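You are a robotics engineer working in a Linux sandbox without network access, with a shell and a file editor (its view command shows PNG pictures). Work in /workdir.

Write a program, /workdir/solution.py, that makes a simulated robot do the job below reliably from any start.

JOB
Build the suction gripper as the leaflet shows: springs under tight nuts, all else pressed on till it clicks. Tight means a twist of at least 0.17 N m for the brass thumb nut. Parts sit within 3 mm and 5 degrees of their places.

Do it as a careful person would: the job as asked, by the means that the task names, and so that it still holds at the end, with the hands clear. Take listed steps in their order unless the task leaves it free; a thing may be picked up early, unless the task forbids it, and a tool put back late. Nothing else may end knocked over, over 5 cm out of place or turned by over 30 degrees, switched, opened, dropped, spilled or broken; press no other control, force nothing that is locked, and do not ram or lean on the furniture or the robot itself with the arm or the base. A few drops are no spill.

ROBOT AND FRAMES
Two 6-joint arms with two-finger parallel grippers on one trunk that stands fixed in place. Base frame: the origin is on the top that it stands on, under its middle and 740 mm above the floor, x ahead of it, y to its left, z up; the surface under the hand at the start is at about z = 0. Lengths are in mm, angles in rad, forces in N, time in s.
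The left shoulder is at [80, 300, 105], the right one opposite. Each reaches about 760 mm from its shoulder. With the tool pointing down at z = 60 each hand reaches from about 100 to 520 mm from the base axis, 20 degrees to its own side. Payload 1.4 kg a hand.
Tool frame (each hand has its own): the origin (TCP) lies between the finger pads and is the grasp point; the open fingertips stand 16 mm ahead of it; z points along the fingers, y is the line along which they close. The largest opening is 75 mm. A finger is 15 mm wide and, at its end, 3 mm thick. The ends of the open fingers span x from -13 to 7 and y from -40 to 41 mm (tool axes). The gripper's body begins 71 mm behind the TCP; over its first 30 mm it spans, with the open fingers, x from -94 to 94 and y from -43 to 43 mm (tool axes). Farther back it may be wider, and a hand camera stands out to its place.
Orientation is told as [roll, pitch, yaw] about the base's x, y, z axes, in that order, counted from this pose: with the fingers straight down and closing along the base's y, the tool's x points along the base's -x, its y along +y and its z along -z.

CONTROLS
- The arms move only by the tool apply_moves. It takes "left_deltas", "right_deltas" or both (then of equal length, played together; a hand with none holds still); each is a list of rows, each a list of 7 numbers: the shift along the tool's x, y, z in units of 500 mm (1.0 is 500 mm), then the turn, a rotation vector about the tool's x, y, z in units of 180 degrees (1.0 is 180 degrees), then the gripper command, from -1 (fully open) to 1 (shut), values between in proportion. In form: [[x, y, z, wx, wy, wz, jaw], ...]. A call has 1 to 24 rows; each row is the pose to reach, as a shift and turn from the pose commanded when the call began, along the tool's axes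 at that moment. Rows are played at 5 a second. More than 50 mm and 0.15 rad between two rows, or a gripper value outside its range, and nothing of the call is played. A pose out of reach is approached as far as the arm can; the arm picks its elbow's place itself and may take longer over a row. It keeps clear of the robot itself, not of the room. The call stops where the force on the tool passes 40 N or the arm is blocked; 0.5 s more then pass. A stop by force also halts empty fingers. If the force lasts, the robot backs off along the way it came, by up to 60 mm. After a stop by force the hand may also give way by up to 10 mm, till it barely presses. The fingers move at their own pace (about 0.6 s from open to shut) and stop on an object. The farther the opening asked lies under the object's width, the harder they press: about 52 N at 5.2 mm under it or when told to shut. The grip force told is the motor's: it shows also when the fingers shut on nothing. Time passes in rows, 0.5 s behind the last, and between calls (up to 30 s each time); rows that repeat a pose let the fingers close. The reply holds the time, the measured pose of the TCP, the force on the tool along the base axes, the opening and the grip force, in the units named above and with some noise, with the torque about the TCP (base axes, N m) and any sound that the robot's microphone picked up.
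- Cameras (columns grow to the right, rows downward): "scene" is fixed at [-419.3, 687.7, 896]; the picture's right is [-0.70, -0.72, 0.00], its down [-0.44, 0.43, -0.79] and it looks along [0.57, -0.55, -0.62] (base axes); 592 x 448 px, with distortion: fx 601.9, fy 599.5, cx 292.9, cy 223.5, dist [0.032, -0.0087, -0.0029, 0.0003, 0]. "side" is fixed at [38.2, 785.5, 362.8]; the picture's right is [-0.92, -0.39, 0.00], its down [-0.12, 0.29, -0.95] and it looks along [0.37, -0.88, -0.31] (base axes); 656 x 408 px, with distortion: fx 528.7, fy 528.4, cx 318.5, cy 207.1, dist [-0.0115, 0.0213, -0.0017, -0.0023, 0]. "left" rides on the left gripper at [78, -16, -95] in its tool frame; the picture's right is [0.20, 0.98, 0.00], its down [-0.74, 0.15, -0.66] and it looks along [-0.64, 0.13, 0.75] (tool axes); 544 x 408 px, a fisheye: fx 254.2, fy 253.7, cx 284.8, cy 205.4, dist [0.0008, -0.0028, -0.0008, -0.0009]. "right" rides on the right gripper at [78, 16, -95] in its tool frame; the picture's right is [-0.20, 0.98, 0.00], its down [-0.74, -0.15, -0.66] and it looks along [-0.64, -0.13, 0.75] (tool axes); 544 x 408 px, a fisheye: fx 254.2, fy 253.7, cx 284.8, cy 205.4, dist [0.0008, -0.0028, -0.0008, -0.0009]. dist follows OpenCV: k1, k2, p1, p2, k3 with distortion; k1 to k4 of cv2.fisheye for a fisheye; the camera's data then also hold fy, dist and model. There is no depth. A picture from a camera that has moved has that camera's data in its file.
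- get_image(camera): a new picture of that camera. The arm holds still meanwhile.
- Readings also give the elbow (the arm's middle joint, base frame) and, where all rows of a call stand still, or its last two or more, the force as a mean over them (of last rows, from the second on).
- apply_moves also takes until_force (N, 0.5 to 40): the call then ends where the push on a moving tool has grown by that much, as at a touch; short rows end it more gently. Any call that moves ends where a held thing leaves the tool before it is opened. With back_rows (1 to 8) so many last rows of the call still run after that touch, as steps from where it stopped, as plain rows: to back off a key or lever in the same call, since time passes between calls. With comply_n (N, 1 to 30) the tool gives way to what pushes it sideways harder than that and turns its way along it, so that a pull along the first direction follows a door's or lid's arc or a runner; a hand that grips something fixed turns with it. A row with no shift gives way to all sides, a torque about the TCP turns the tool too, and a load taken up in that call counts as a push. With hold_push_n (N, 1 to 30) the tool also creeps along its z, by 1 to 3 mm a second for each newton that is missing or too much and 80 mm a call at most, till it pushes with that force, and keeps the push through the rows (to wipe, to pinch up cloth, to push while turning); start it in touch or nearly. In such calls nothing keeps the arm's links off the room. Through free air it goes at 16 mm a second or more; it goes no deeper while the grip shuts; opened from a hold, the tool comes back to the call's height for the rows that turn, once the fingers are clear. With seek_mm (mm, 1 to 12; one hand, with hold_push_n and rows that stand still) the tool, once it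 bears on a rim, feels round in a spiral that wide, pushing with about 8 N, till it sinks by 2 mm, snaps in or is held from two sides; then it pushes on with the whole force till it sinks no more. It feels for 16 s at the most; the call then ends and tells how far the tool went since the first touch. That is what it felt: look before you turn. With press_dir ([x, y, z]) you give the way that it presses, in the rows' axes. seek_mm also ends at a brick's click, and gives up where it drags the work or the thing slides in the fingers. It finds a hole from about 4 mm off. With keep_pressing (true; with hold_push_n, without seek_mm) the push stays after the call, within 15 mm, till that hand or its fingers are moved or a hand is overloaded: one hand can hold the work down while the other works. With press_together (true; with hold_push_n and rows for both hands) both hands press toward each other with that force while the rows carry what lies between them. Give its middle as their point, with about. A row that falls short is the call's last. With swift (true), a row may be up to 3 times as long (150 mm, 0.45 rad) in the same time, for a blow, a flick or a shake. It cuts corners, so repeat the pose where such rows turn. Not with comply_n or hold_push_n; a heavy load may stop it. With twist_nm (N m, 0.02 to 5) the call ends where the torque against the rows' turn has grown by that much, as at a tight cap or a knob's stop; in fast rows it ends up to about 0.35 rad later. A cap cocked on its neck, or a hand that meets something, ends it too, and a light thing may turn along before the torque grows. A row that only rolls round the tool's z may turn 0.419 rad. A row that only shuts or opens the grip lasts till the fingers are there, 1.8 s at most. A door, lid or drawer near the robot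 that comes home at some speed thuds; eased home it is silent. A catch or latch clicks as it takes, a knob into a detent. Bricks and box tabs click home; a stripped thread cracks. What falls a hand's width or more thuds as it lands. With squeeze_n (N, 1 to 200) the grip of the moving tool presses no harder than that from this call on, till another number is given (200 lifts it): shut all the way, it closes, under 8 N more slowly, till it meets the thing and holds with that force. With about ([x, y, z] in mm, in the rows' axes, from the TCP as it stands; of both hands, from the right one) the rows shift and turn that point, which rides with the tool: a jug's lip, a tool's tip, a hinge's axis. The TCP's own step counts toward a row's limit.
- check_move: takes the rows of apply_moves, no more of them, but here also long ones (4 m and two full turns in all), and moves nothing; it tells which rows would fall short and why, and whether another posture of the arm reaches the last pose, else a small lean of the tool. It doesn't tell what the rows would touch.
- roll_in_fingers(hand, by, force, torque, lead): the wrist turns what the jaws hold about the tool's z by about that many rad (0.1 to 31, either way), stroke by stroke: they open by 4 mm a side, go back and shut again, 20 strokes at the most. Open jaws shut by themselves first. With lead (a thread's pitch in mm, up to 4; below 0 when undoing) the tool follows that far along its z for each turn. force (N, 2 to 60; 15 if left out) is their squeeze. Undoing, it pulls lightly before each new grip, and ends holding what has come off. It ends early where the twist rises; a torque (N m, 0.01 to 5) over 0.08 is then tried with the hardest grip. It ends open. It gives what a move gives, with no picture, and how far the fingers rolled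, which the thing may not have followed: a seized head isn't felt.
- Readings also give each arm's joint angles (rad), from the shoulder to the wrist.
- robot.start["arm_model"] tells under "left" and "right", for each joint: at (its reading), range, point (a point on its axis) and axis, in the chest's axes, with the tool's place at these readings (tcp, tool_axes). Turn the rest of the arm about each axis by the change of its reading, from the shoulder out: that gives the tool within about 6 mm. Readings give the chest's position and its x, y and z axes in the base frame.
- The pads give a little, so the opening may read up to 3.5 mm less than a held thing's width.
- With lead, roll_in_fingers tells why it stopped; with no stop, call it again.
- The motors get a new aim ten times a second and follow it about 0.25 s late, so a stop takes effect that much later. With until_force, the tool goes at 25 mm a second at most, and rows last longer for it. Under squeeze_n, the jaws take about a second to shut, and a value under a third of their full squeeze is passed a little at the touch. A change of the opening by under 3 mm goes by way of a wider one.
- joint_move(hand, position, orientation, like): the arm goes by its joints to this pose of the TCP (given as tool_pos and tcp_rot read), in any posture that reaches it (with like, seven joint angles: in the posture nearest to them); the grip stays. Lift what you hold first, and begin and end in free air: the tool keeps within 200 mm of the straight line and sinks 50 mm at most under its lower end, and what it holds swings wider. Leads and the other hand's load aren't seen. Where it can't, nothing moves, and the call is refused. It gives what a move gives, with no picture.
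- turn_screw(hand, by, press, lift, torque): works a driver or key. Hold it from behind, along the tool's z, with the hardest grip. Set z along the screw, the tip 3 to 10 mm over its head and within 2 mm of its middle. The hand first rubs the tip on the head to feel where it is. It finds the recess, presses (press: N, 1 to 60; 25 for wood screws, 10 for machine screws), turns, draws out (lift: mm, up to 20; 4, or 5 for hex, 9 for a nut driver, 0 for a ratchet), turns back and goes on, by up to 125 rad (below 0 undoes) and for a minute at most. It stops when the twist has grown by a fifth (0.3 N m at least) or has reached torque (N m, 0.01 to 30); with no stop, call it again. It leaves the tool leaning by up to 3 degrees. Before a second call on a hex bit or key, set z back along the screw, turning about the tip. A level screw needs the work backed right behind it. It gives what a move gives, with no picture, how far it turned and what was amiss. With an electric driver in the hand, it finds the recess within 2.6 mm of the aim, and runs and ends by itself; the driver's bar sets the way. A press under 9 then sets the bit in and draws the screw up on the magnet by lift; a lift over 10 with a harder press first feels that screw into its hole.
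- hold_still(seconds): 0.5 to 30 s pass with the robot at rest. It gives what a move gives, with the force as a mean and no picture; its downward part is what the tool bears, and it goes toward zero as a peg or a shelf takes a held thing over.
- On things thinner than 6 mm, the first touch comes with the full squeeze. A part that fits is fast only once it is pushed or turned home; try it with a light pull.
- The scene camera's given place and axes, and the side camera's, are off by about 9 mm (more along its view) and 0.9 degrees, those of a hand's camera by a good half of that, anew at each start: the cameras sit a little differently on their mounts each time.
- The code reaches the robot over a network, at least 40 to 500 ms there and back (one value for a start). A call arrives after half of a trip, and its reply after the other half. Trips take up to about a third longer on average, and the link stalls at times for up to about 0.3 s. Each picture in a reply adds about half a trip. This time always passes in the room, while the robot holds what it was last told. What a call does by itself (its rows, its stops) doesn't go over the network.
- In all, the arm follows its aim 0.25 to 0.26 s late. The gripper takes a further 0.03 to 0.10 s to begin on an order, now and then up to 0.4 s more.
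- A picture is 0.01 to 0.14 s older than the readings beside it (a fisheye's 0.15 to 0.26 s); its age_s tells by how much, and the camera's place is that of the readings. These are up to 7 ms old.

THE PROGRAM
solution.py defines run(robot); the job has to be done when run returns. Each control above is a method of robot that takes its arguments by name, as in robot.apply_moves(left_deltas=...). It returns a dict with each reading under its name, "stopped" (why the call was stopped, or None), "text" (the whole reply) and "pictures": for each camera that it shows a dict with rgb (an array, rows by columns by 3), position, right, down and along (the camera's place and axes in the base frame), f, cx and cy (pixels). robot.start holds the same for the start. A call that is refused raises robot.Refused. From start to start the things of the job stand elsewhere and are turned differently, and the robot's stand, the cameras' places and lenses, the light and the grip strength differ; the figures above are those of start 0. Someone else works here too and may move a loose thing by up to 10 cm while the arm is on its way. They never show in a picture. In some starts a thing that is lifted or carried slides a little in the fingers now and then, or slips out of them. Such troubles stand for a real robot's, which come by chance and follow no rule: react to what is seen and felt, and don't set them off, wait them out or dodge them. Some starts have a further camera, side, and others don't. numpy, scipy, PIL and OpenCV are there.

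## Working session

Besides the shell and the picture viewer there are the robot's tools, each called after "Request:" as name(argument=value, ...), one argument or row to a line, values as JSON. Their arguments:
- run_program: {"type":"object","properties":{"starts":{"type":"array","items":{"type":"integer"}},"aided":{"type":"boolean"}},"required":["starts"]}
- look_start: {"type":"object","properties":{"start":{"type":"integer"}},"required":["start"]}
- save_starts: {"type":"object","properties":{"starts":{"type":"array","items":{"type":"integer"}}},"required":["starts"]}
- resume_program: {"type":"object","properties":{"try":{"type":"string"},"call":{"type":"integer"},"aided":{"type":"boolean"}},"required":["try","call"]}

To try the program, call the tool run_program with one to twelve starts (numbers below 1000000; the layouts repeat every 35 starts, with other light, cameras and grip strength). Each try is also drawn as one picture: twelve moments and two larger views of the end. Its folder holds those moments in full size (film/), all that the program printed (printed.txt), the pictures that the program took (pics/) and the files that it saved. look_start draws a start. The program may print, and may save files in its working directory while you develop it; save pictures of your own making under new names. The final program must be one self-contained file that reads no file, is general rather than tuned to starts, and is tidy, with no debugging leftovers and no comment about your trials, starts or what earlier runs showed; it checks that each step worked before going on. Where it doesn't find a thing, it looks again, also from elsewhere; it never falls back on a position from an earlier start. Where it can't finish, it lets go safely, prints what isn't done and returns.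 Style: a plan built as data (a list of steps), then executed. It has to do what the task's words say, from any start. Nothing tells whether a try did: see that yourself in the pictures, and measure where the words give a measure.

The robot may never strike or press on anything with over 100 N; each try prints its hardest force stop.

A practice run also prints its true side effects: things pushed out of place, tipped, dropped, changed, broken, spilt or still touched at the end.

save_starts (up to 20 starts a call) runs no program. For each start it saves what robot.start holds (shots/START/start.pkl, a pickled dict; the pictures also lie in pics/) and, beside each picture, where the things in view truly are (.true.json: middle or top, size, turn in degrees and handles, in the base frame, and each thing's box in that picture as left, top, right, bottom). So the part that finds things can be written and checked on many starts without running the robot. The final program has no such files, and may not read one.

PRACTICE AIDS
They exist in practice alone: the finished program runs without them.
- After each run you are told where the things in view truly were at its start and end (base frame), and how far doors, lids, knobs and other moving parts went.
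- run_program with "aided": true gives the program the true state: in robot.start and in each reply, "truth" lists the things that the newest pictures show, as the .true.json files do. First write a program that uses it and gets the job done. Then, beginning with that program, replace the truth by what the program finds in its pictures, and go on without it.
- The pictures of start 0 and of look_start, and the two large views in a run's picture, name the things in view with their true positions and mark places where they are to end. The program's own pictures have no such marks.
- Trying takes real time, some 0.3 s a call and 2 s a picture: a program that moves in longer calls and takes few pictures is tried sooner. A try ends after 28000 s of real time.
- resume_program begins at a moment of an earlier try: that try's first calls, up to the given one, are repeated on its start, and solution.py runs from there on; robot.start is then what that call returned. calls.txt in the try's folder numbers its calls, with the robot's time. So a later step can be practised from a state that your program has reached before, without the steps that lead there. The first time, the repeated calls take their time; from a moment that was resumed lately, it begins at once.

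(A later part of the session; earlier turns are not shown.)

```bash
cd /workdir && cat src/e_bench.py
```

```text
# ---------------------------------------------------------------- what is on the bench

@dataclass(eq=False)
class Part:
    kind: Kind
    pose: tuple
    seat: tuple = None        # its place on the plate, once it is on
    fast: bool = False        # whether it is known to be home there
    sure: bool = True         # whether its attitude is beyond doubt
    seen_from: float = 1e3    # distance of the view that gave its pose
    relays: int = 0           # how often it has been set down on the way

    @property
    def middle(self):
        return self.pose[0] + self.pose[1][:, 2] * self.kind.height / 2

    @property
    def upright(self):
        return self.pose[1][2, 2] > 0.9

    @property
    def turnable(self):
        """Whether its turn on the table matters."""
        return self.kind is EJECTOR or abs(self.pose[1][2, 2]) < 0.9

    @property
    def level(self):
        """The height of what it rests on."""
        return PLATE_TOP if self.middle[2] > PLATE_TOP else 0.0

    @property
    def top(self):
        return max(post[3] for post in self.posts())

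    def posts(self):
        """Upright cylinders that take it in: x, y, radius, top."""
        p, R = self.pose
        if self.kind is EJECTOR:
            body = [p + R @ (x, 0, 12) for x in (-15, 0, 15)]
            return [(x, y, 15, z + (9 if self.seat else 14)) for x, y, z in body]
        upright = abs(R[2, 2])
        reach = max(self.kind.height / 2 - 0.6 * self.kind.radius, 0)
        top = self.middle[2] + upright * self.kind.height / 2 + np.sqrt(max(1 - upright ** 2, 0)) * self.kind.radius
        return [(*(self.middle + R[:, 2] * z)[:2], self.kind.radius, top)
                for z in ((0,) if upright > 0.95 else (-reach, 0, reach))]


class Bench:
    """The plate, the parts and whatever else the hands must keep clear of."""

    def __init__(self, calibration):
        self.calibration = calibration
        self.parts = []
        self.mirages = []       # places where a part was seen but none was
        self.mislaid = set()    # the kinds of which a part has gone missing and not been looked for
        self.upset = {}         # the kinds of which a part may have fallen over, with its likeliest axis

    def loose(self, kind=None):
        return [part for part in self.parts if part.seat is None and kind in (None, part.kind)]

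    def at(self, seat):
        return next((part for part in self.parts if part.seat == seat), None)

    def missing(self):
        """The kinds of which not all parts are known."""
        return [kind for kind, count in KIT.items() if sum(part.kind is kind for part in self.parts) < count]

    def forget(self, part):
        self.parts = [other for other in self.parts if other is not part]
        self.mislaid.add(part.kind)

    def lose(self, part, axis=0 * UP):
        """Forgets a part that may now lie in any attitude."""
        self.forget(part)
        self.upset[part.kind] = axis

    def posts(self, *skip):
        robot = [(0, 0, 58, 1000)] + [(*shoulder(side)[:2], 55, 110) for side in (1, -1)]
        studs = [(*self.calibration.on_plate((*at, 0))[0][:2], 4.5, STUD_TOP) for at in STUDS]
        return np.array(robot + studs + [post for part in self.parts if part not in skip for post in part.posts()])

    @property
    def top(self):
        """The height of the tallest thing on the table."""
        return max([STUD_TOP] + [part.top for part in self.parts])

    def gaps(self, points, posts, plate_half=PLATE_HALF):
        """How far each point is from the posts and the plate, whose top is taken as lower to allow work on it."""
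        beside = np.hypot(points[:, :1] - posts[:, 0], points[:, 1:2] - posts[:, 1]) - posts[:, 2]
        local = abs(self.from_plate(points)[:, :2]) - plate_half
        beyond = np.hypot(*np.maximum(local, 0).T) + np.minimum(local.max(1), 0)
        plate = np.maximum(beyond, points[:, 2] - PLATE_TOP + 4)
        return np.minimum(np.maximum(beside, points[:, 2:] - posts[:, 3]).min(1), plate)

    def leaflet_gaps(self, points):
        """The leaflet's board leans back somewhere behind the plate."""
        x, y, z = self.from_plate(points).T
        return np.maximum(258 + 0.3 * z - x, abs(y) - 340)

    def from_plate(self, points):
        x, y, yaw = self.calibration.x[:3]
        return (points - (x, y, 0)) @ rz(yaw)

    def plate_edge(self, p):
        """How far a point is beyond the plate's edge, and the way outward there."""
        local = self.from_plate(p)[:2]
        beyond = abs(local) - PLATE_HALF
        return beyond.max(), rz(self.calibration.x[2])[:, beyond.argmax()] * np.sign(local[beyond.argmax()])

    def off_plate(self, part):
        """A sideways shift that keeps a part clear of the plate's edge as it is lifted."""
        beyond, outward = self.plate_edge(part.middle)
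        return outward * np.clip(part.kind.radius + 8 - beyond, 0, 0 if part.level else 8)

    def way_out(self, pose):
        """The level shift, along their pads, that frees fingers which reach to or under the plate's edge."""
        tips, along = fingertips(pose), rz(bearing(pose[1][:, 1]))[:, 1]
        beyond, outward = self.plate_edge(tips)
        under = tips[2] < PLATE_BOTTOM and beyond < 14 and abs(along @ outward) > 0.6
        return along * (22 - beyond) / (along @ outward) if under else 0 * UP

    def fittings(self):
        """The plate's marks that no part covers yet, the ejector's port among them once it is on."""
        on = [part for part in self.parts if part.seat]
        marks = FITTINGS + [(PORT, (*KEY_AT, EJECTOR_TOP)) for part in on if part.fast and part.kind is EJECTOR]
        covered = [part.seat for part in on]
        covered += [(*part.seat[:2], STUD_TOP - TIP.height) for part in on if part.kind is NUT]
        return [(kind, at) for kind, at in marks if at not in covered] + [
            (part.kind, part.seat) for part in on if part.fast and part.kind in (CAP, SILENCER, NUT)]

    def screens(self, level):
        """What can hide a part at a level, or be taken for one: the plate, in tiles, and all that stands on it."""
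        on_plate = self.calibration.on_plate
        tile = block(PLATE_HALF[1] / 2, PLATE_HALF[0], PLATE_BOTTOM, PLATE_TOP)
        tiles = [([tile], on_plate((*(PLATE_HALF * at), 0))) for at in product((-0.5, 0.5), (-0.75, -0.25, 0.25, 0.75))]
        return (([(kind.solids, on_plate(at)) for kind, at in FITTINGS] if level else tiles)
                + [([lathe((4, PLATE_TOP), (4, STUD_TOP))], on_plate((*at, 0))) for at in STUDS]
                + [(part.kind.solids, part.pose) for part in self.parts if part.seat])

    def in_front(self, part, view):
        """The parts that are nearer to a camera than one of them."""
        far = norm(part.middle - view.camera[0])
        return [(other.kind.solids, other.pose) for other in self.parts if norm(other.middle - view.camera[0]) < far]

    def sightings(self, view, level):
        """Missing parts that a picture seems to show at a level."""
        rest = view.behind([(part.kind.solids, part.pose) for part in self.loose()])
        for kind in self.missing():
            attitudes = (UPRIGHT, *kind.falls) if kind in self.upset else () if level else (UPRIGHT,)
            for pixel, half_width in zip(*rest.blobs(kind.colour)):
                for R in attitudes:
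                    part = Part(kind, resting(kind, level * UP, R))
                    middle = view.ground(pixel, part.middle[2])
                    place, scale = np.r_[middle[:2], level], view.focal[0] / norm(middle - view.camera[0])
                    if scale < 0.6 or not 0.3 < half_width / scale / kind.width < 0.9 or not self.may_hold(place):
                        continue
                    reach = 2 + 0.4 * scale * max(kind.height, kind.radius)
                    part.pose, fit = max((locate(view, Part(kind, resting(kind, place, rz(yaw) @ R)), reach)
                                          for yaw in np.arange(12 if part.turnable else 1) * np.pi / 6),
                                         key=lambda found: found[1].support * (found[1].visible > 0.5))
                    if fit.visible > 0.5 and fit.support > 0.5 and (level or view.has_table_round(part)):
                        yield part
                        if part.turnable and not part.upright:
                            yield Part(kind, resting(kind, np.r_[part.middle[:2], level], rz(np.pi) @ part.pose[1]))

    def may_hold(self, p):
        """Whether a loose part can rest there."""
        if p[2] > 0:
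            return self.plate_edge(p)[0] < 0
        in_foot = (abs(self.from_plate(p)[:2]) < FOOT_HALF + (2, 10)).all()
        under_arm = abs(p[0] - 60) < 45 and abs(abs(p[1]) - 300) < 110
        return self.leaflet_gaps(p) > -15 and norm(p[:2]) > 62 and not in_foot and not under_arm

    def doubt(self, part, weight):
        """What speaks against a new sighting: few pictures, an empty grasp there, or the leaflet's drawings."""
        drawn = part.kind in self.upset and self.leaflet_gaps(part.middle) < 35
        return 0.1 / (weight + 0.1) + 0.2 * sum(norm(p - part.middle) < 12 for p in self.mirages) + 0.15 * drawn

    def judge(self, part, views):
        """How well the pictures bear a part out, and how much they count. Takes its pose from them."""
        found = []
        for view in sorted((view for view in views if view.shows(view.pixel(part.middle))),
                           key=lambda view: norm(part.middle - view.camera[0]))[:6]:
            far = norm(part.middle - view.camera[0])
            if far < 440:
                pose, fit = locate(view, part, 2 + 6 * view.focal[0] / far)
                if fit.visible > 0.5:
                    score = fit.support * (1 + 0.4 * view.marked(part.kind, pose))
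                    found.append((score, fit.visible ** 2 * (300 / far) ** 2, far, pose))
        if not found:
            return 0.0, 0.0
        score, weight, far, pose = max(found, key=lambda f: f[0] ** 4 * f[1])
        if score > 0.5 and far < max(1.3 * part.seen_from, 240):
            part.pose, part.seen_from = pose, far
        scores, weights = np.array([f[:2] for f in found]).T
        return (scores @ weights / weights.sum() + score) / 2, weights.sum()

    def update(self, views):
        """Drops the loose parts that are gone from their places and adds those that are missing."""
        clear = {level: [view.behind(self.screens(level)) for view in views] for level in (0.0, PLATE_TOP)}
        for part in self.loose():
            score, weight = self.judge(part, clear[part.level])
            if weight > 0.8 and score < 0.3:
                self.forget(part)
        new = []
        for level in clear if self.missing() else ():
            for view in clear[level]:
                for part in self.sightings(view, level):
                    if not any(other.kind is part.kind and norm(other.middle - part.middle) < 5
                               and other.pose[1][:, 2] @ part.pose[1][:, 2] > 0.97 for _, other in new):
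                        score, weight = self.judge(part, clear[level])
                        likely = 0.04 * part.pose[1][:, 2] @ self.upset.get(part.kind, 0 * UP)
                        part.sure = part.kind not in self.upset or (weight > 5 and len(views) > 2)
                        new.append((score + likely - self.doubt(part, weight), part))
        for score, part in sorted(new, key=lambda pair: -pair[0]):
            if score > 0.5 and part.kind in self.missing() and all(
                    norm((part.middle - other.middle)[:2]) > 0.45 * (part.kind.width + other.kind.width)
                    for other in self.loose()):
                self.parts.append(part)


def locate(view, part, reach):
    """Fits a resting part's place to a picture, and from close by also its height: its pose and the fit."""
    middle, back = part.middle, invert(view.camera)
    prior = np.array([*((4, 4, 2.5) if view.close else (10, 10, 1e-3)), 0.4 if part.turnable else 1e-4])
    shift = view.search(part.kind, chain(back, part.pose), reach)
    found = middle + prior[:3] * (np.linalg.pinv(slope(view.pixel, middle)[1] * prior[:3]) @ shift)

    def posed(v):
        return chain((found + v[:3], rz(v[3])), (part.pose[0] - middle, part.pose[1]))

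    fit = view.fit(part.kind, lambda v: chain(back, posed(v)), np.zeros(4), prior)
    return posed(fit.values), fit


def centred(grip, kind):
    """A part's pose in the tool's frame once the closing fingers have squared it, and its width between them."""
    p, R = grip
    middle, across = (p + R[:, 2] * kind.height / 2) * (1, 0, 1), R[1] * (1, 1, 0)
    flats = kind is EJECTOR or abs(R[1, 2]) > 0.7
    if flats:
        across = R[1] * (abs(R[1]) == abs(R[1]).max())
    R = Rotation.align_vectors([(0, 1, 0)], [R @ across])[0].as_matrix() @ R
    width = np.ptp(np.vstack(kind.solids) @ R[1]) if flats else kind.width
    return (middle - R[:, 2] * kind.height / 2, R), width


def fit_grip(view, kind, grip, starts, prior):
    """Fits a held part to a picture, by a shift along the tool's axes and a turn about the pads: grip and change."""
    def posed(v):
        return chain((PAD + v[:3], ry(v[3])), (grip[0] - PAD, grip[1]))

    fits = [view.fit(kind, lambda v: chain(invert(view.mount), posed(v)), start, prior) for start in starts]
    most = max(fit.visible for fit in fits) + 1e-9
    fit = max(fits, key=lambda fit: fit.support * np.sqrt(fit.visible / most) - 0.05 * norm(fit.values / prior))
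    change = fit.values * (fit.support > 0.4 and fit.visible > 0.2)
    return posed(change), change


def first_grip(view, kind, grip):
    """Where a part is that the fingers have just closed on."""
    return fit_grip(view, kind, grip, [(x, 0, 0, 0) for x in range(-6, 7, 3)], (3, 0.5, 3, 1e-4))[0]


def later_grip(view, kind, grip, slight):
    """Where a part is that may have slid or tipped in the fingers. A slight tip is put down to the picture."""
    starts = [(0, 0, z, tip) for z, tip in product(range(-6, 16, 3), (0, 0.3, -0.3))]
    tipped, change = fit_grip(view, kind, grip, starts, (1.2, 0.5, 4, 0.15))
    if abs(change[3]) > slight:
        return tipped
    return fit_grip(view, kind, grip, [change * (1, 1, 1, 0)], (2, 0.5, 4, 1e-4))[0]
```

```bash
cd /workdir && cat src/c_vis.py
```

```text
# ---------------------------------------------------------------- pictures

@dataclass
class Fit:
    """The outcome of fitting an outline to a picture."""
    values: np.ndarray
    spread: np.ndarray    # covariance of the values
    support: float        # share of the visible outline that lies on an edge
    visible: float        # share of the outline that is in view


class View:
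    """A hand camera's picture, with the arm's state at that time."""

    def __init__(self, picture, side, q, slack, gap):
        self.side, self.q, self.slack, self.gap = side, q, slack, gap
        self.rgb = picture["rgb"]
        self.focal = np.array([picture["f"], picture["fy"]])
        self.centre = np.array([picture["cx"], picture["cy"]])
        self.bulge = np.r_[np.array(picture["dist"])[3::-1], 1.0]
        self.camera = self.mount = self.hidden = self.balanced = None
        self.maps, self.close = {}, False

    def lens(self, points):
        """Pixels of points in the camera's frame."""
        r = np.hypot(points[..., 0], points[..., 1]) + 1e-9
        angle = np.arctan2(r, points[..., 2])
        bent = angle * np.polyval(self.bulge, np.minimum(angle, 1.3) ** 2)
        return points[..., :2] * (bent / r)[..., None] * self.focal + self.centre

    def pixel(self, points):
        return self.lens((np.asarray(points, float) - self.camera[0]) @ self.camera[1])

    def ground(self, pixels, height):
        """Where the rays through pixels meet a level plane."""
        m = (np.asarray(pixels, float) - self.centre) / self.focal
        bent = np.hypot(m[..., 0], m[..., 1]) + 1e-9
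        angle = bent
        for _ in range(4):
            angle = bent / np.polyval(self.bulge, np.minimum(angle, 1.3) ** 2)
        ray = np.concatenate([m * (np.sin(angle) / bent)[..., None], np.cos(angle)[..., None]], -1)
        ray = ray @ self.camera[1].T
        return self.camera[0] + ray * ((height - self.camera[0][2]) / np.minimum(ray[..., 2], -1e-3))[..., None]

    def paint(self, mask, solids, pose):
        """Fills in the silhouette of solids whose pose is given in the camera's frame."""
        for solid in solids:
            rim = self.outline([solid], pose, 6)[1]
            cv2.fillPoly(mask, [np.round(rim * 8).astype(np.int32)], 1, shift=3)
        return mask

    def prepare(self, mount):
        """Masks the hand and the lens's rim, and takes the table's colour as white."""
        self.mount = mount
        rows, columns = np.indices(self.rgb.shape[:2])
        mask = (np.hypot(columns - columns.mean(), rows - rows.mean()) > 0.485 * columns.shape[1]).astype(np.uint8)
        body = block(96, 110, -110, -60) + (-42, 0, 0)
        self.paint(mask, finger_solids(self.gap, 1) + finger_solids(self.gap, -1) + [body], invert(mount))
        self.hidden = cv2.dilate(mask, np.ones((5, 5), np.uint8)) > 0
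        rgb = self.rgb.astype(np.float32)
        sample = rgb[:240:4, ::4][~self.hidden[:240:4, ::4]]
        sample = sample[sample.max(1) >= min(70, np.median(sample))] + 1
        tint = sample / sample.mean(1, keepdims=True)
        warm = tint[:, 0] - tint[:, 2]
        low, high = np.percentile(warm, (50, 85))
        self.balanced = rgb / np.median(tint[(warm >= low) & (warm <= high)], 0)

    def behind(self, things):
        """The same view without what lies behind some (solids, pose) pairs."""
        mask = np.zeros(self.hidden.shape, np.uint8)
        for solids, pose in things:
            pose = chain(invert(self.camera), pose)
            self.paint(mask, [solid for solid in solids if (solid @ pose[1][2] + pose[0][2]).min() > 5], pose)
        view = copy(self)
        view.hidden = self.hidden | (cv2.dilate(mask, np.ones((3, 3), np.uint8)) > 0)
        return view

    def up_close(self):
        """The same view for a part in the hand's shadow, which shows by the light that it takes away."""
        view = copy(self)
        view.maps, view.close = {}, True
        return view

    def shows(self, pixels):
        u, v = np.round(pixels).astype(int).T
        rows, columns = self.hidden.shape
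        inside = (u >= 3) & (u < columns - 3) & (v >= 3) & (v < rows - 3)
        return inside & ~self.hidden[np.clip(v, 0, rows - 1), np.clip(u, 0, columns - 1)]

    def has_table_round(self, part):
        """Whether a part's surroundings have the table's tint; the floor is bluer."""
        ring = self.pixel(part.middle + lathe((part.kind.radius + 22, 0)))
        ring = ring[self.shows(ring)]
        if len(ring) < 4:
            return False
        red, _, blue = (sample(channel, ring) for channel in cv2.split(self.balanced))
        return np.median((blue - red) / (blue + 15)) < 0.075

    def colour(self, name):
        """Two maps of a colour: its amount, which mixes linearly at edges, and its share of the brightness."""
        if name not in self.maps:
            r, g, b = cv2.split(cv2.GaussianBlur(self.balanced, (0, 0), 0.7))
            bright = np.maximum(np.maximum(r, g), b)
            if name == "hole":
                self.maps[name] = -bright, -0.7 * np.log(bright + 10)
            elif name == "glint":
                amount = bright - without_glints(bright)
                self.maps[name] = amount, amount / (bright + 15)
            elif self.close:
                left = without_glints({"red": g, "green": r, "blue": r, "yellow": b, "dark": bright}[name])
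                self.maps[name] = -left, -0.35 * np.log(left + 15)
            elif name == "dark":
                # In a shadow, steel still differs from the table by its cold tint and its fine streaks.
                warm = 1.5 * (r + g) - 2 * b
                low, high = without_glints(warm), -without_glints(-warm)
                around = np.maximum(cv2.morphologyEx(low, cv2.MORPH_CLOSE, np.ones((45, 45), np.uint8)), 0)
                amount = 1.5 * (high - low) - low
                self.maps[name] = amount, (around + amount) / (around + 15) - 0.3
            else:
                amount = {"red": 1.5 * r - 2.25 * g + 0.75 * b, "green": g - r,
                          "blue": np.minimum(b - r, 2 * (b - g)), "yellow": np.minimum(r - b, 2 * (g - b))}[name]
                self.maps[name] = amount, amount / (bright + 15)
        return self.maps[name]

    def blobs(self, colour):
        """The pixels at the hearts of a colour's patches, and the patches' half widths there."""
        mask = ((self.colour(colour)[1] > 0.2) & ~self.hidden).astype(np.uint8)
        cv2.drawContours(mask, cv2.findContours(mask, cv2.RETR_EXTERNAL, cv2.CHAIN_APPROX_SIMPLE)[0], -1, 1, -1)
        depth = cv2.GaussianBlur(cv2.distanceTransform(mask, cv2.DIST_L2, 5), (0, 0), 1.5)
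        peaks = (depth == cv2.dilate(depth, np.ones((11, 11), np.uint8))) & (depth > 1.3)
        pixels = cv2.connectedComponentsWithStats(peaks.astype(np.uint8))[3][1:]
        return pixels, depth[tuple(np.round(pixels).astype(int).T[::-1])] + 1

    def outline(self, solids, pose, spacing=1.5):
        """The silhouette of solids posed in the camera's frame: own points, pixels, outward normals."""
        middle = pose[0] + pose[1] @ np.vstack(solids).mean(0)
        along = middle / norm(middle)
        right = np.array([along[2], 0, -along[0]]) / np.hypot(along[0], along[2])
        axes = np.array([right, np.cross(along, right), along]).T

        def flat(points):
            g = (points @ pose[1].T + pose[0]) @ axes
            return g[:, :2] / np.maximum(g[:, 2:], 1.0) * self.focal[0]

        hulls = []
        for solid in solids:
            order = cv2.convexHull(flat(solid).astype(np.float32), returnPoints=False)[:, 0]
            corners = solid[np.r_[order, order[0]]]
            hulls.append((corners, flat(corners)))
        points, tangents = [], []
        for corners, hull in hulls:
            sides = np.diff(hull, axis=0)
            lengths = np.hypot(*sides.T)
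            ends = np.r_[0, np.cumsum(lengths)]
            count = int(np.clip(ends[-1] / spacing, 12, 400))
            run = (np.arange(count) + 0.5) * ends[-1] / count
            i = np.searchsorted(ends, run) - 1
            tangent = corners[i + 1] - corners[i]
            point = corners[i] + tangent * ((run - ends[i]) / lengths[i])[:, None]
            outside = flat(point) + 0.3 * sides[i, ::-1] * (1, -1) / lengths[i, None]
            free = np.ones(count, bool)
            for _, other in hulls:
                if other is not hull:
                    e, d = np.diff(other, axis=0), outside[:, None] - other[:-1]
                    free &= ~(e[:, 0] * d[..., 1] > e[:, 1] * d[..., 0]).all(1)
            points.append(point[free])
            tangents.append(tangent[free])
        points, tangents = np.vstack(points), np.vstack(tangents)
        pixels = self.lens(points @ pose[1].T + pose[0])
        step = self.lens((points + 1e-3 * tangents) @ pose[1].T + pose[0]) - pixels
        return points, pixels, step[:, ::-1] * (1, -1) / (norm(step, axis=1, keepdims=True) + 1e-12)

    def telling(self, kind, points):
        """Which points of a thing's outline show in its colour's maps."""
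        return self.close | (points[:, 2] <= kind.coloured)

    def search(self, kind, pose, reach):
        """The shift, within reach pixels, that lays a thing's outline best on its colour's edges."""
        points, pixels, normals = self.outline(kind.solids, pose, 3)
        steps = np.arange(-int(reach), int(reach) + 1)
        shifts = np.stack(np.meshgrid(steps, steps), -1).reshape(-1, 2)
        shifts = shifts[np.hypot(*shifts.T) <= reach]
        share = self.colour(kind.colour)[1]
        spots = pixels + shifts[:, None]
        contrast = sample(share, spots - 1.5 * normals) - sample(share, spots + 1.5 * normals)
        contrast *= self.shows(spots.reshape(-1, 2)).reshape(contrast.shape) & self.telling(kind, points)
        return shifts[np.tanh(contrast / 0.25).sum(1).argmax()]

    def fit(self, kind, posed, values, prior):
        """Fits the values of posed(values), a pose in the camera's frame; prior is their spread about zero."""
        amount, share = self.colour(kind.colour)
        # One more value: by how many pixels blur and shading swell the outline.
        values, weight = np.r_[values, 0.0], np.diag(1 / np.r_[prior, 0.4] ** 2)
        for reach in (3, 2, 1.5):
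            points, pixels, normals = self.outline(kind.solids, posed(values[:-1]))
            pixels = pixels + (values[-1] - 0.35) * normals
            visible = self.shows(pixels).mean()
            seen = self.shows(pixels) & self.telling(kind, points)
            if seen.sum() < 8:
                return Fit(values[:-1], np.linalg.inv(weight)[:-1, :-1], 0.0, 0.0)
            points, pixels, normals = points[seen], pixels[seen], normals[seen]

            def across(v):
                p, R = posed(v[:-1])
                return (self.lens(points @ R.T + p) * normals).sum(1) + v[-1]

            miss, sharp = find_edges(amount, pixels, normals, reach)
            edge = pixels + miss[:, None] * normals
            clear = (sharp > 0) & (sample(share, edge - 1.5 * normals) - sample(share, edge + 1.5 * normals) > 0.1)
            trust = clear / (1 + (3 * miss / reach) ** 2) * min(1, 40 / len(miss))
            J = slope(across, values)[1]
            spread = np.linalg.inv(J.T @ (J * trust[:, None]) + weight)
            step = spread @ (J.T @ (trust * miss) - weight @ values)
            values = values + step
        return Fit(values[:-1], spread[:-1, :-1], np.mean(clear & (abs(miss - J @ step) < 0.9)), visible)

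    def spot(self, kind, pose, reach):
        """Finds a thing near its expected pose: the pixel of its middle and the fit."""
        p, R = chain(invert(self.camera), pose)
        middle = p + R[:, 2] * kind.height / 2
        sideways = np.linalg.pinv(slope(self.lens, middle)[1])
        fit = self.fit(kind, lambda v: (p + sideways @ v[:2], R @ rz(v[2])), (*self.search(kind, (p, R), reach), 0),
                       (50, 50, 0.3 if kind is KEY and reach > 14 else 1e-4))
        return self.lens(middle + sideways @ fit.values[:2]), fit

    def marked(self, kind, pose):
        """Above zero if the coils, hole or port that should face the camera show, below zero if they do not."""
        p, R = pose
        if kind is SPRING:
            coils = self.pixel(p + lathe(*((5, z) for z in range(4, 23))) @ R.T)
            glints = np.average(sample(self.colour("glint")[1], coils), weights=self.shows(coils) + 1e-9)
            return min(glints / 0.018 - 1.2, 0.3)
        for colour, height, way in kind.marks:
            centre = p + height * R[:, 2]
            facing = way * R[:, 2] @ (self.camera[0] - centre) / norm(self.camera[0] - centre)
            inner, outer = (self.pixel(centre + lathe((radius, 0)) @ R.T) for radius in (2.6, 5.8))
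            if facing > (0.4 if colour == "hole" else 0.0) and self.shows(outer).all():
                share = self.colour(colour)[1]
                contrast = sample(share, inner) - sample(share, outer) * (colour == "hole")
                return np.tanh((contrast.mean() - 0.08) / 0.3)
        return 0.0


def without_glints(image):
    return cv2.morphologyEx(image, cv2.MORPH_OPEN, cv2.getStructuringElement(cv2.MORPH_ELLIPSE, (5, 5)))


def sample(image, pixels):
    spots = np.asarray(pixels, np.float32)
    rows = spots.reshape(len(spots), -1, 2)
    return cv2.remap(image, rows, None, cv2.INTER_LINEAR, borderMode=cv2.BORDER_REPLICATE).reshape(spots.shape[:-1])


def find_edges(image, pixels, normals, reach):
    """Along each normal, how far out the image falls most steeply, and by how much."""
    steps = np.arange(-reach - 1.25, reach + 1.3, 0.5)
    profile = sample(image, pixels[:, None] + normals[:, None] * steps[:, None])
    fall = profile[:, :-3] - profile[:, 3:]
    best = fall[:, 1:-1].argmax(1) + 1
    before, peak, after = (fall[np.arange(len(best)), best + k] for k in (-1, 0, 1))
    between = np.clip((before - after) / np.minimum(before - 2 * peak + after, -1e-6), -1, 1)
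    return steps[best] + 0.75 + 0.25 * between, peak * ((peak >= before) & (peak >= after))


def shifted_mount(mount, error):
    return mount[0] + error[:3], turn(error[3:]) @ mount[1]


def fit_mount(views, mount):
    """How the camera truly sits on the hand, from the open fingers in several pictures: error, covariance."""
    view = views[0]
    dark = -cv2.GaussianBlur(np.mean([v.rgb.mean(2, dtype=np.float32) for v in views], 0), (0, 0), 0.7)
    weight = np.diag(1 / np.array([6, 6, 6, 0.007, 0.007, 0.007]) ** 2)

    def rim(side, error, upto):
        points, pixels, normals = view.outline(finger_solids(view.gap, side)[:2], invert(shifted_mount(mount, error)))
        keep = points[:, 2] > upto
        return points[keep], pixels[keep], normals[keep]

    def seen(points, error):
        p, R = shifted_mount(mount, error)
        return view.lens((points - p) @ R)

    error = np.zeros(6)
    shifts = np.mgrid[-45:46, -45:46].reshape(2, -1).T
    found = []
    for side in (1, -1):
        _, pixels, normals = rim(side, error, -12)
        spots = pixels + shifts[:, None]
        contrast = sample(dark, spots - 2 * normals) - sample(dark, spots + 2 * normals)
        found.append(shifts[np.minimum(contrast, 60).sum(1).argmax()])
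    tips = np.array([(3, side * view.gap / 2, 8) for side in (1, -1)])
    J = slope(lambda e: seen(tips, e).ravel(), error)[1]
    error = np.linalg.solve(J.T @ J + weight, J.T @ np.concatenate(found))
    for reach in (8, 6, 5, 4, 3, 2, 2):
        points, pixels, normals = (np.vstack(both) for both in zip(rim(1, error, -40), rim(-1, error, -40)))
        miss, sharp = find_edges(dark, pixels, normals, reach)
        trust = 0.5 * (sharp > 6) / (1 + (4 * miss / reach) ** 2)
        J = slope(lambda e: (seen(points, e) * normals).sum(1), error)[1]
        spread = np.linalg.inv(J.T @ (J * trust[:, None]) + weight)
        error = error + spread @ (J.T @ (trust * miss) - weight @ error)
    if np.mean((sharp > 6) & (abs(miss) < 1)) < 0.5:
        raise Trouble("the fingers could not be made out in a hand camera's pictures")
    return error, spread + np.diag([0.05, 0.02, 0.05, 0, 0, 0])


# ---------------------------------------------------------------- calibration

class Calibration:
    """A Kalman filter over the plate's place and the ways in which each arm differs from its readings."""
    ZERO, SHIFT, TILT, SAG, PLAY, MOUNT, LOCAL = (slice(a, b) for a, b in (
        (0, 6), (6, 9), (9, 11), (11, 14), (14, 20), (20, 26), (26, 32)))
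    SIZE = 32
    LOCAL_SPREAD = np.array([0.9, 0.9, 0.9, 0.0035, 0.0035, 0.0035])
    BACKLASH = np.array([2.2, 1.4, 0.4, 1.5, 2.1, 1.7]) / 1000
    REST = np.array([0.0, 0.44, 1.33, 1.37, 1.56, 0.0])

    def __init__(self, mounts):
        self.mounts = mounts
        mean = np.zeros(self.SIZE)
        mean[self.ZERO] = 0, 0, 0, 0.02, 0, 0
        mean[self.TILT] = 0, -0.014
        mean[self.SAG] = 0.006, 0.004, 0.012
        mean[self.PLAY] = -self.BACKLASH
        spread = np.r_[0.01, 0.02, 0.02, 0.06, 0.04, 0.06, [6] * 3, 0.008, 0.012, 0.005, 0.012, 0.012,
                       [0.0008] * 6, [6] * 3, [0.007] * 3, self.LOCAL_SPREAD]
        self.x = np.r_[0, 0, 0, mean, mean]
        self.P = np.diag(np.r_[500, 500, 2, spread, spread] ** 2)
        self.last = {1: self.REST, -1: self.REST}

    def index(self, side, part=slice(None)):
        return (3 + (side < 0) * self.SIZE + np.arange(self.SIZE))[part]

    def own(self, side):
        return self.x[self.index(side)]

    def set_mount(self, side, error, spread):
        i = self.index(side, self.MOUNT)
        self.x[i], self.P[np.ix_(i, i)] = error, spread

    def nearness(self, side, q):
        """How much of the error seen in the last picture still holds in another posture."""
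        return np.exp(-0.03 - norm((q - self.last[side]) * (1, 1, 1, 1, 1, 0.4)) / 0.8)

    def tool(self, side, q, slack, own=None):
        """The tool's true pose; slack tells, from -1 to 1, which way each joint last turned."""
        own = self.own(side) if own is None else own
        upper, fore = 1.05 * np.sin(q[1]), np.sin(q[1] + q[2] - FOREARM_BEND) + 0.3 * np.sin(q[1:4].sum())
        sag = own[self.SAG]
        bent = q + own[self.ZERO] + own[self.PLAY] * slack + (0, sag[0] * upper + sag[1] * fore, sag[2] * fore, 0, 0, 0)
        p, R = forward(bent, side)
        # Joint zeros turn the hand but leave its place at rest about right.
        p = p - forward(self.REST + own[self.ZERO], side)[0] + forward(self.REST, side)[0]
        tilt, foot = turn((*own[self.TILT], 0)), shoulder(side)
        local = own[self.LOCAL] * self.nearness(side, q)
        return tilt @ (p - foot) + foot + own[self.SHIFT] + local[:3], turn(local[3:]) @ tilt @ R

    def joints(self, side, pose, slack=0.0, rounds=4):
        """The joint readings at which the tool truly has a pose."""
        asked = pose
        for _ in range(rounds):
            q = inverse(asked, side)
            read, true = forward(q, side), self.tool(side, q, slack)
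            asked = pose[0] + read[0] - true[0], read[1] @ true[1].T @ pose[1]
        return inverse(asked, side)

    def mount(self, side, own=None):
        return shifted_mount(self.mounts[side], (self.own(side) if own is None else own)[self.MOUNT])

    def camera(self, view, own=None):
        return chain(self.tool(view.side, view.q, view.slack, own), self.mount(view.side, own))

    def on_plate(self, at, plate=None):
        """The pose of a place on the plate; its x runs along the key."""
        x, y, yaw = self.x[:3] if plate is None else plate
        return np.array([x, y, 0]) + rz(yaw) @ at, rz(yaw + np.pi / 2)

    def expect(self, view, fittings):
        """The pixels at which a picture should show some fittings, and how they change with the filter's state."""
        used = np.r_[0:3, self.index(view.side)]
        middles = np.array([at + UP * kind.height / 2 for kind, at in fittings])

        def predict(state):
            p, R = self.camera(view, state[3:])
            return view.lens((middles @ rz(state[2]).T + (*state[:2], 0) - p) @ R).ravel()

        H = np.zeros((2 * len(fittings), len(self.x)))
        pixels, H[:, used] = slope(predict, self.x[used], 1e-5)
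        return pixels, H

    def observe(self, view, fittings):
        """Takes in the fittings that a picture shows and places its camera. Returns those that were found."""
        local, keep = self.index(view.side, self.LOCAL), self.nearness(view.side, view.q)
        self.x[local] *= keep
        self.P[local] *= keep
        self.P[:, local] *= keep
        self.P[local, local] += (1 - keep ** 2) * self.LOCAL_SPREAD ** 2
        self.last[view.side] = view.q
        found, view.camera = [], self.camera(view)
        for kind, at in fittings:
            pose = self.on_plate(at)
            too_far = norm(pose[0] - view.camera[0]) > (450 if kind in (KEY, PEG) else 340)
            if too_far or not view.shows(view.pixel(pose[0] + UP * kind.height / 2)):
                continue
            expected, H = self.expect(view, [(kind, at)])
            doubt = H @ self.P @ H.T
            reach = 2 + 3 * np.sqrt(np.linalg.eigvalsh(doubt)[1])
            if reach > {KEY: 45, PEG: 30}.get(kind, 14):
                continue
            pixel, fit = view.spot(kind, pose, reach)
            doubt = doubt + fit.spread[:2, :2] * 0.5 + np.eye(2) * (0.2 ** 2 + (0.02 * norm(pixel - expected)) ** 2)
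            miss = pixel - expected
            if fit.visible < 0.8 or fit.support < 0.65 or miss @ np.linalg.solve(doubt, miss) > 20:
                continue
            gain = self.P @ H.T @ np.linalg.inv(doubt)
            self.x += gain @ miss
            self.P -= gain @ doubt @ gain.T
            view.camera = self.camera(view)
            found.append((kind, at))
        return found

    def anchor(self, view, pixels, plate):
        """Takes two pixels for about where the key and the peg are, given the plate's place that they suggest."""
        prior, self.x = self.x, np.r_[plate, self.x[3:]]
        for _ in range(4):
            expected, H = self.expect(view, FITTINGS[:2])
            doubt = H @ self.P @ H.T + 5 ** 2 * np.eye(4)
            gain = self.P @ H.T @ np.linalg.inv(doubt)
            self.x = prior + gain @ (np.ravel(pixels) - expected + H @ (self.x - prior))
        self.P -= gain @ doubt @ gain.T

    def lock_on(self, views):
        """Anchors the filter to the reading of some pictures that most fittings agree with. Returns its picture."""
        most, best = 4, None
        for view in views:
            for pixels, plate in plate_guesses(view):
                guessed = deepcopy(self)
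                guessed.anchor(view, pixels, plate)
                agreeing = len(guessed.observe(copy(view), FITTINGS))
                if agreeing > most:
                    most, best = agreeing, (view, pixels, plate)
        if best:
            self.anchor(*best)
        return best and best[0]


def plate_guesses(view):
    """Pairs of a blue and a yellow patch that could be the key and the peg, each with the plate's place and turn."""
    for pixels in product(view.blobs(KEY.colour)[0], view.blobs(PEG.colour)[0]):
        key, peg = view.ground(pixels, PLATE_TOP + KEY.height)
        if abs(norm(key - peg) - (KEY_AT[1] - PEG_AT[1])) < 16 and norm(key - view.camera[0]) < 430:
            yaw = wrap(bearing(key - peg) - np.pi / 2)
            yield pixels, (*(key - rz(yaw) @ (*KEY_AT, 0))[:2], yaw)
```

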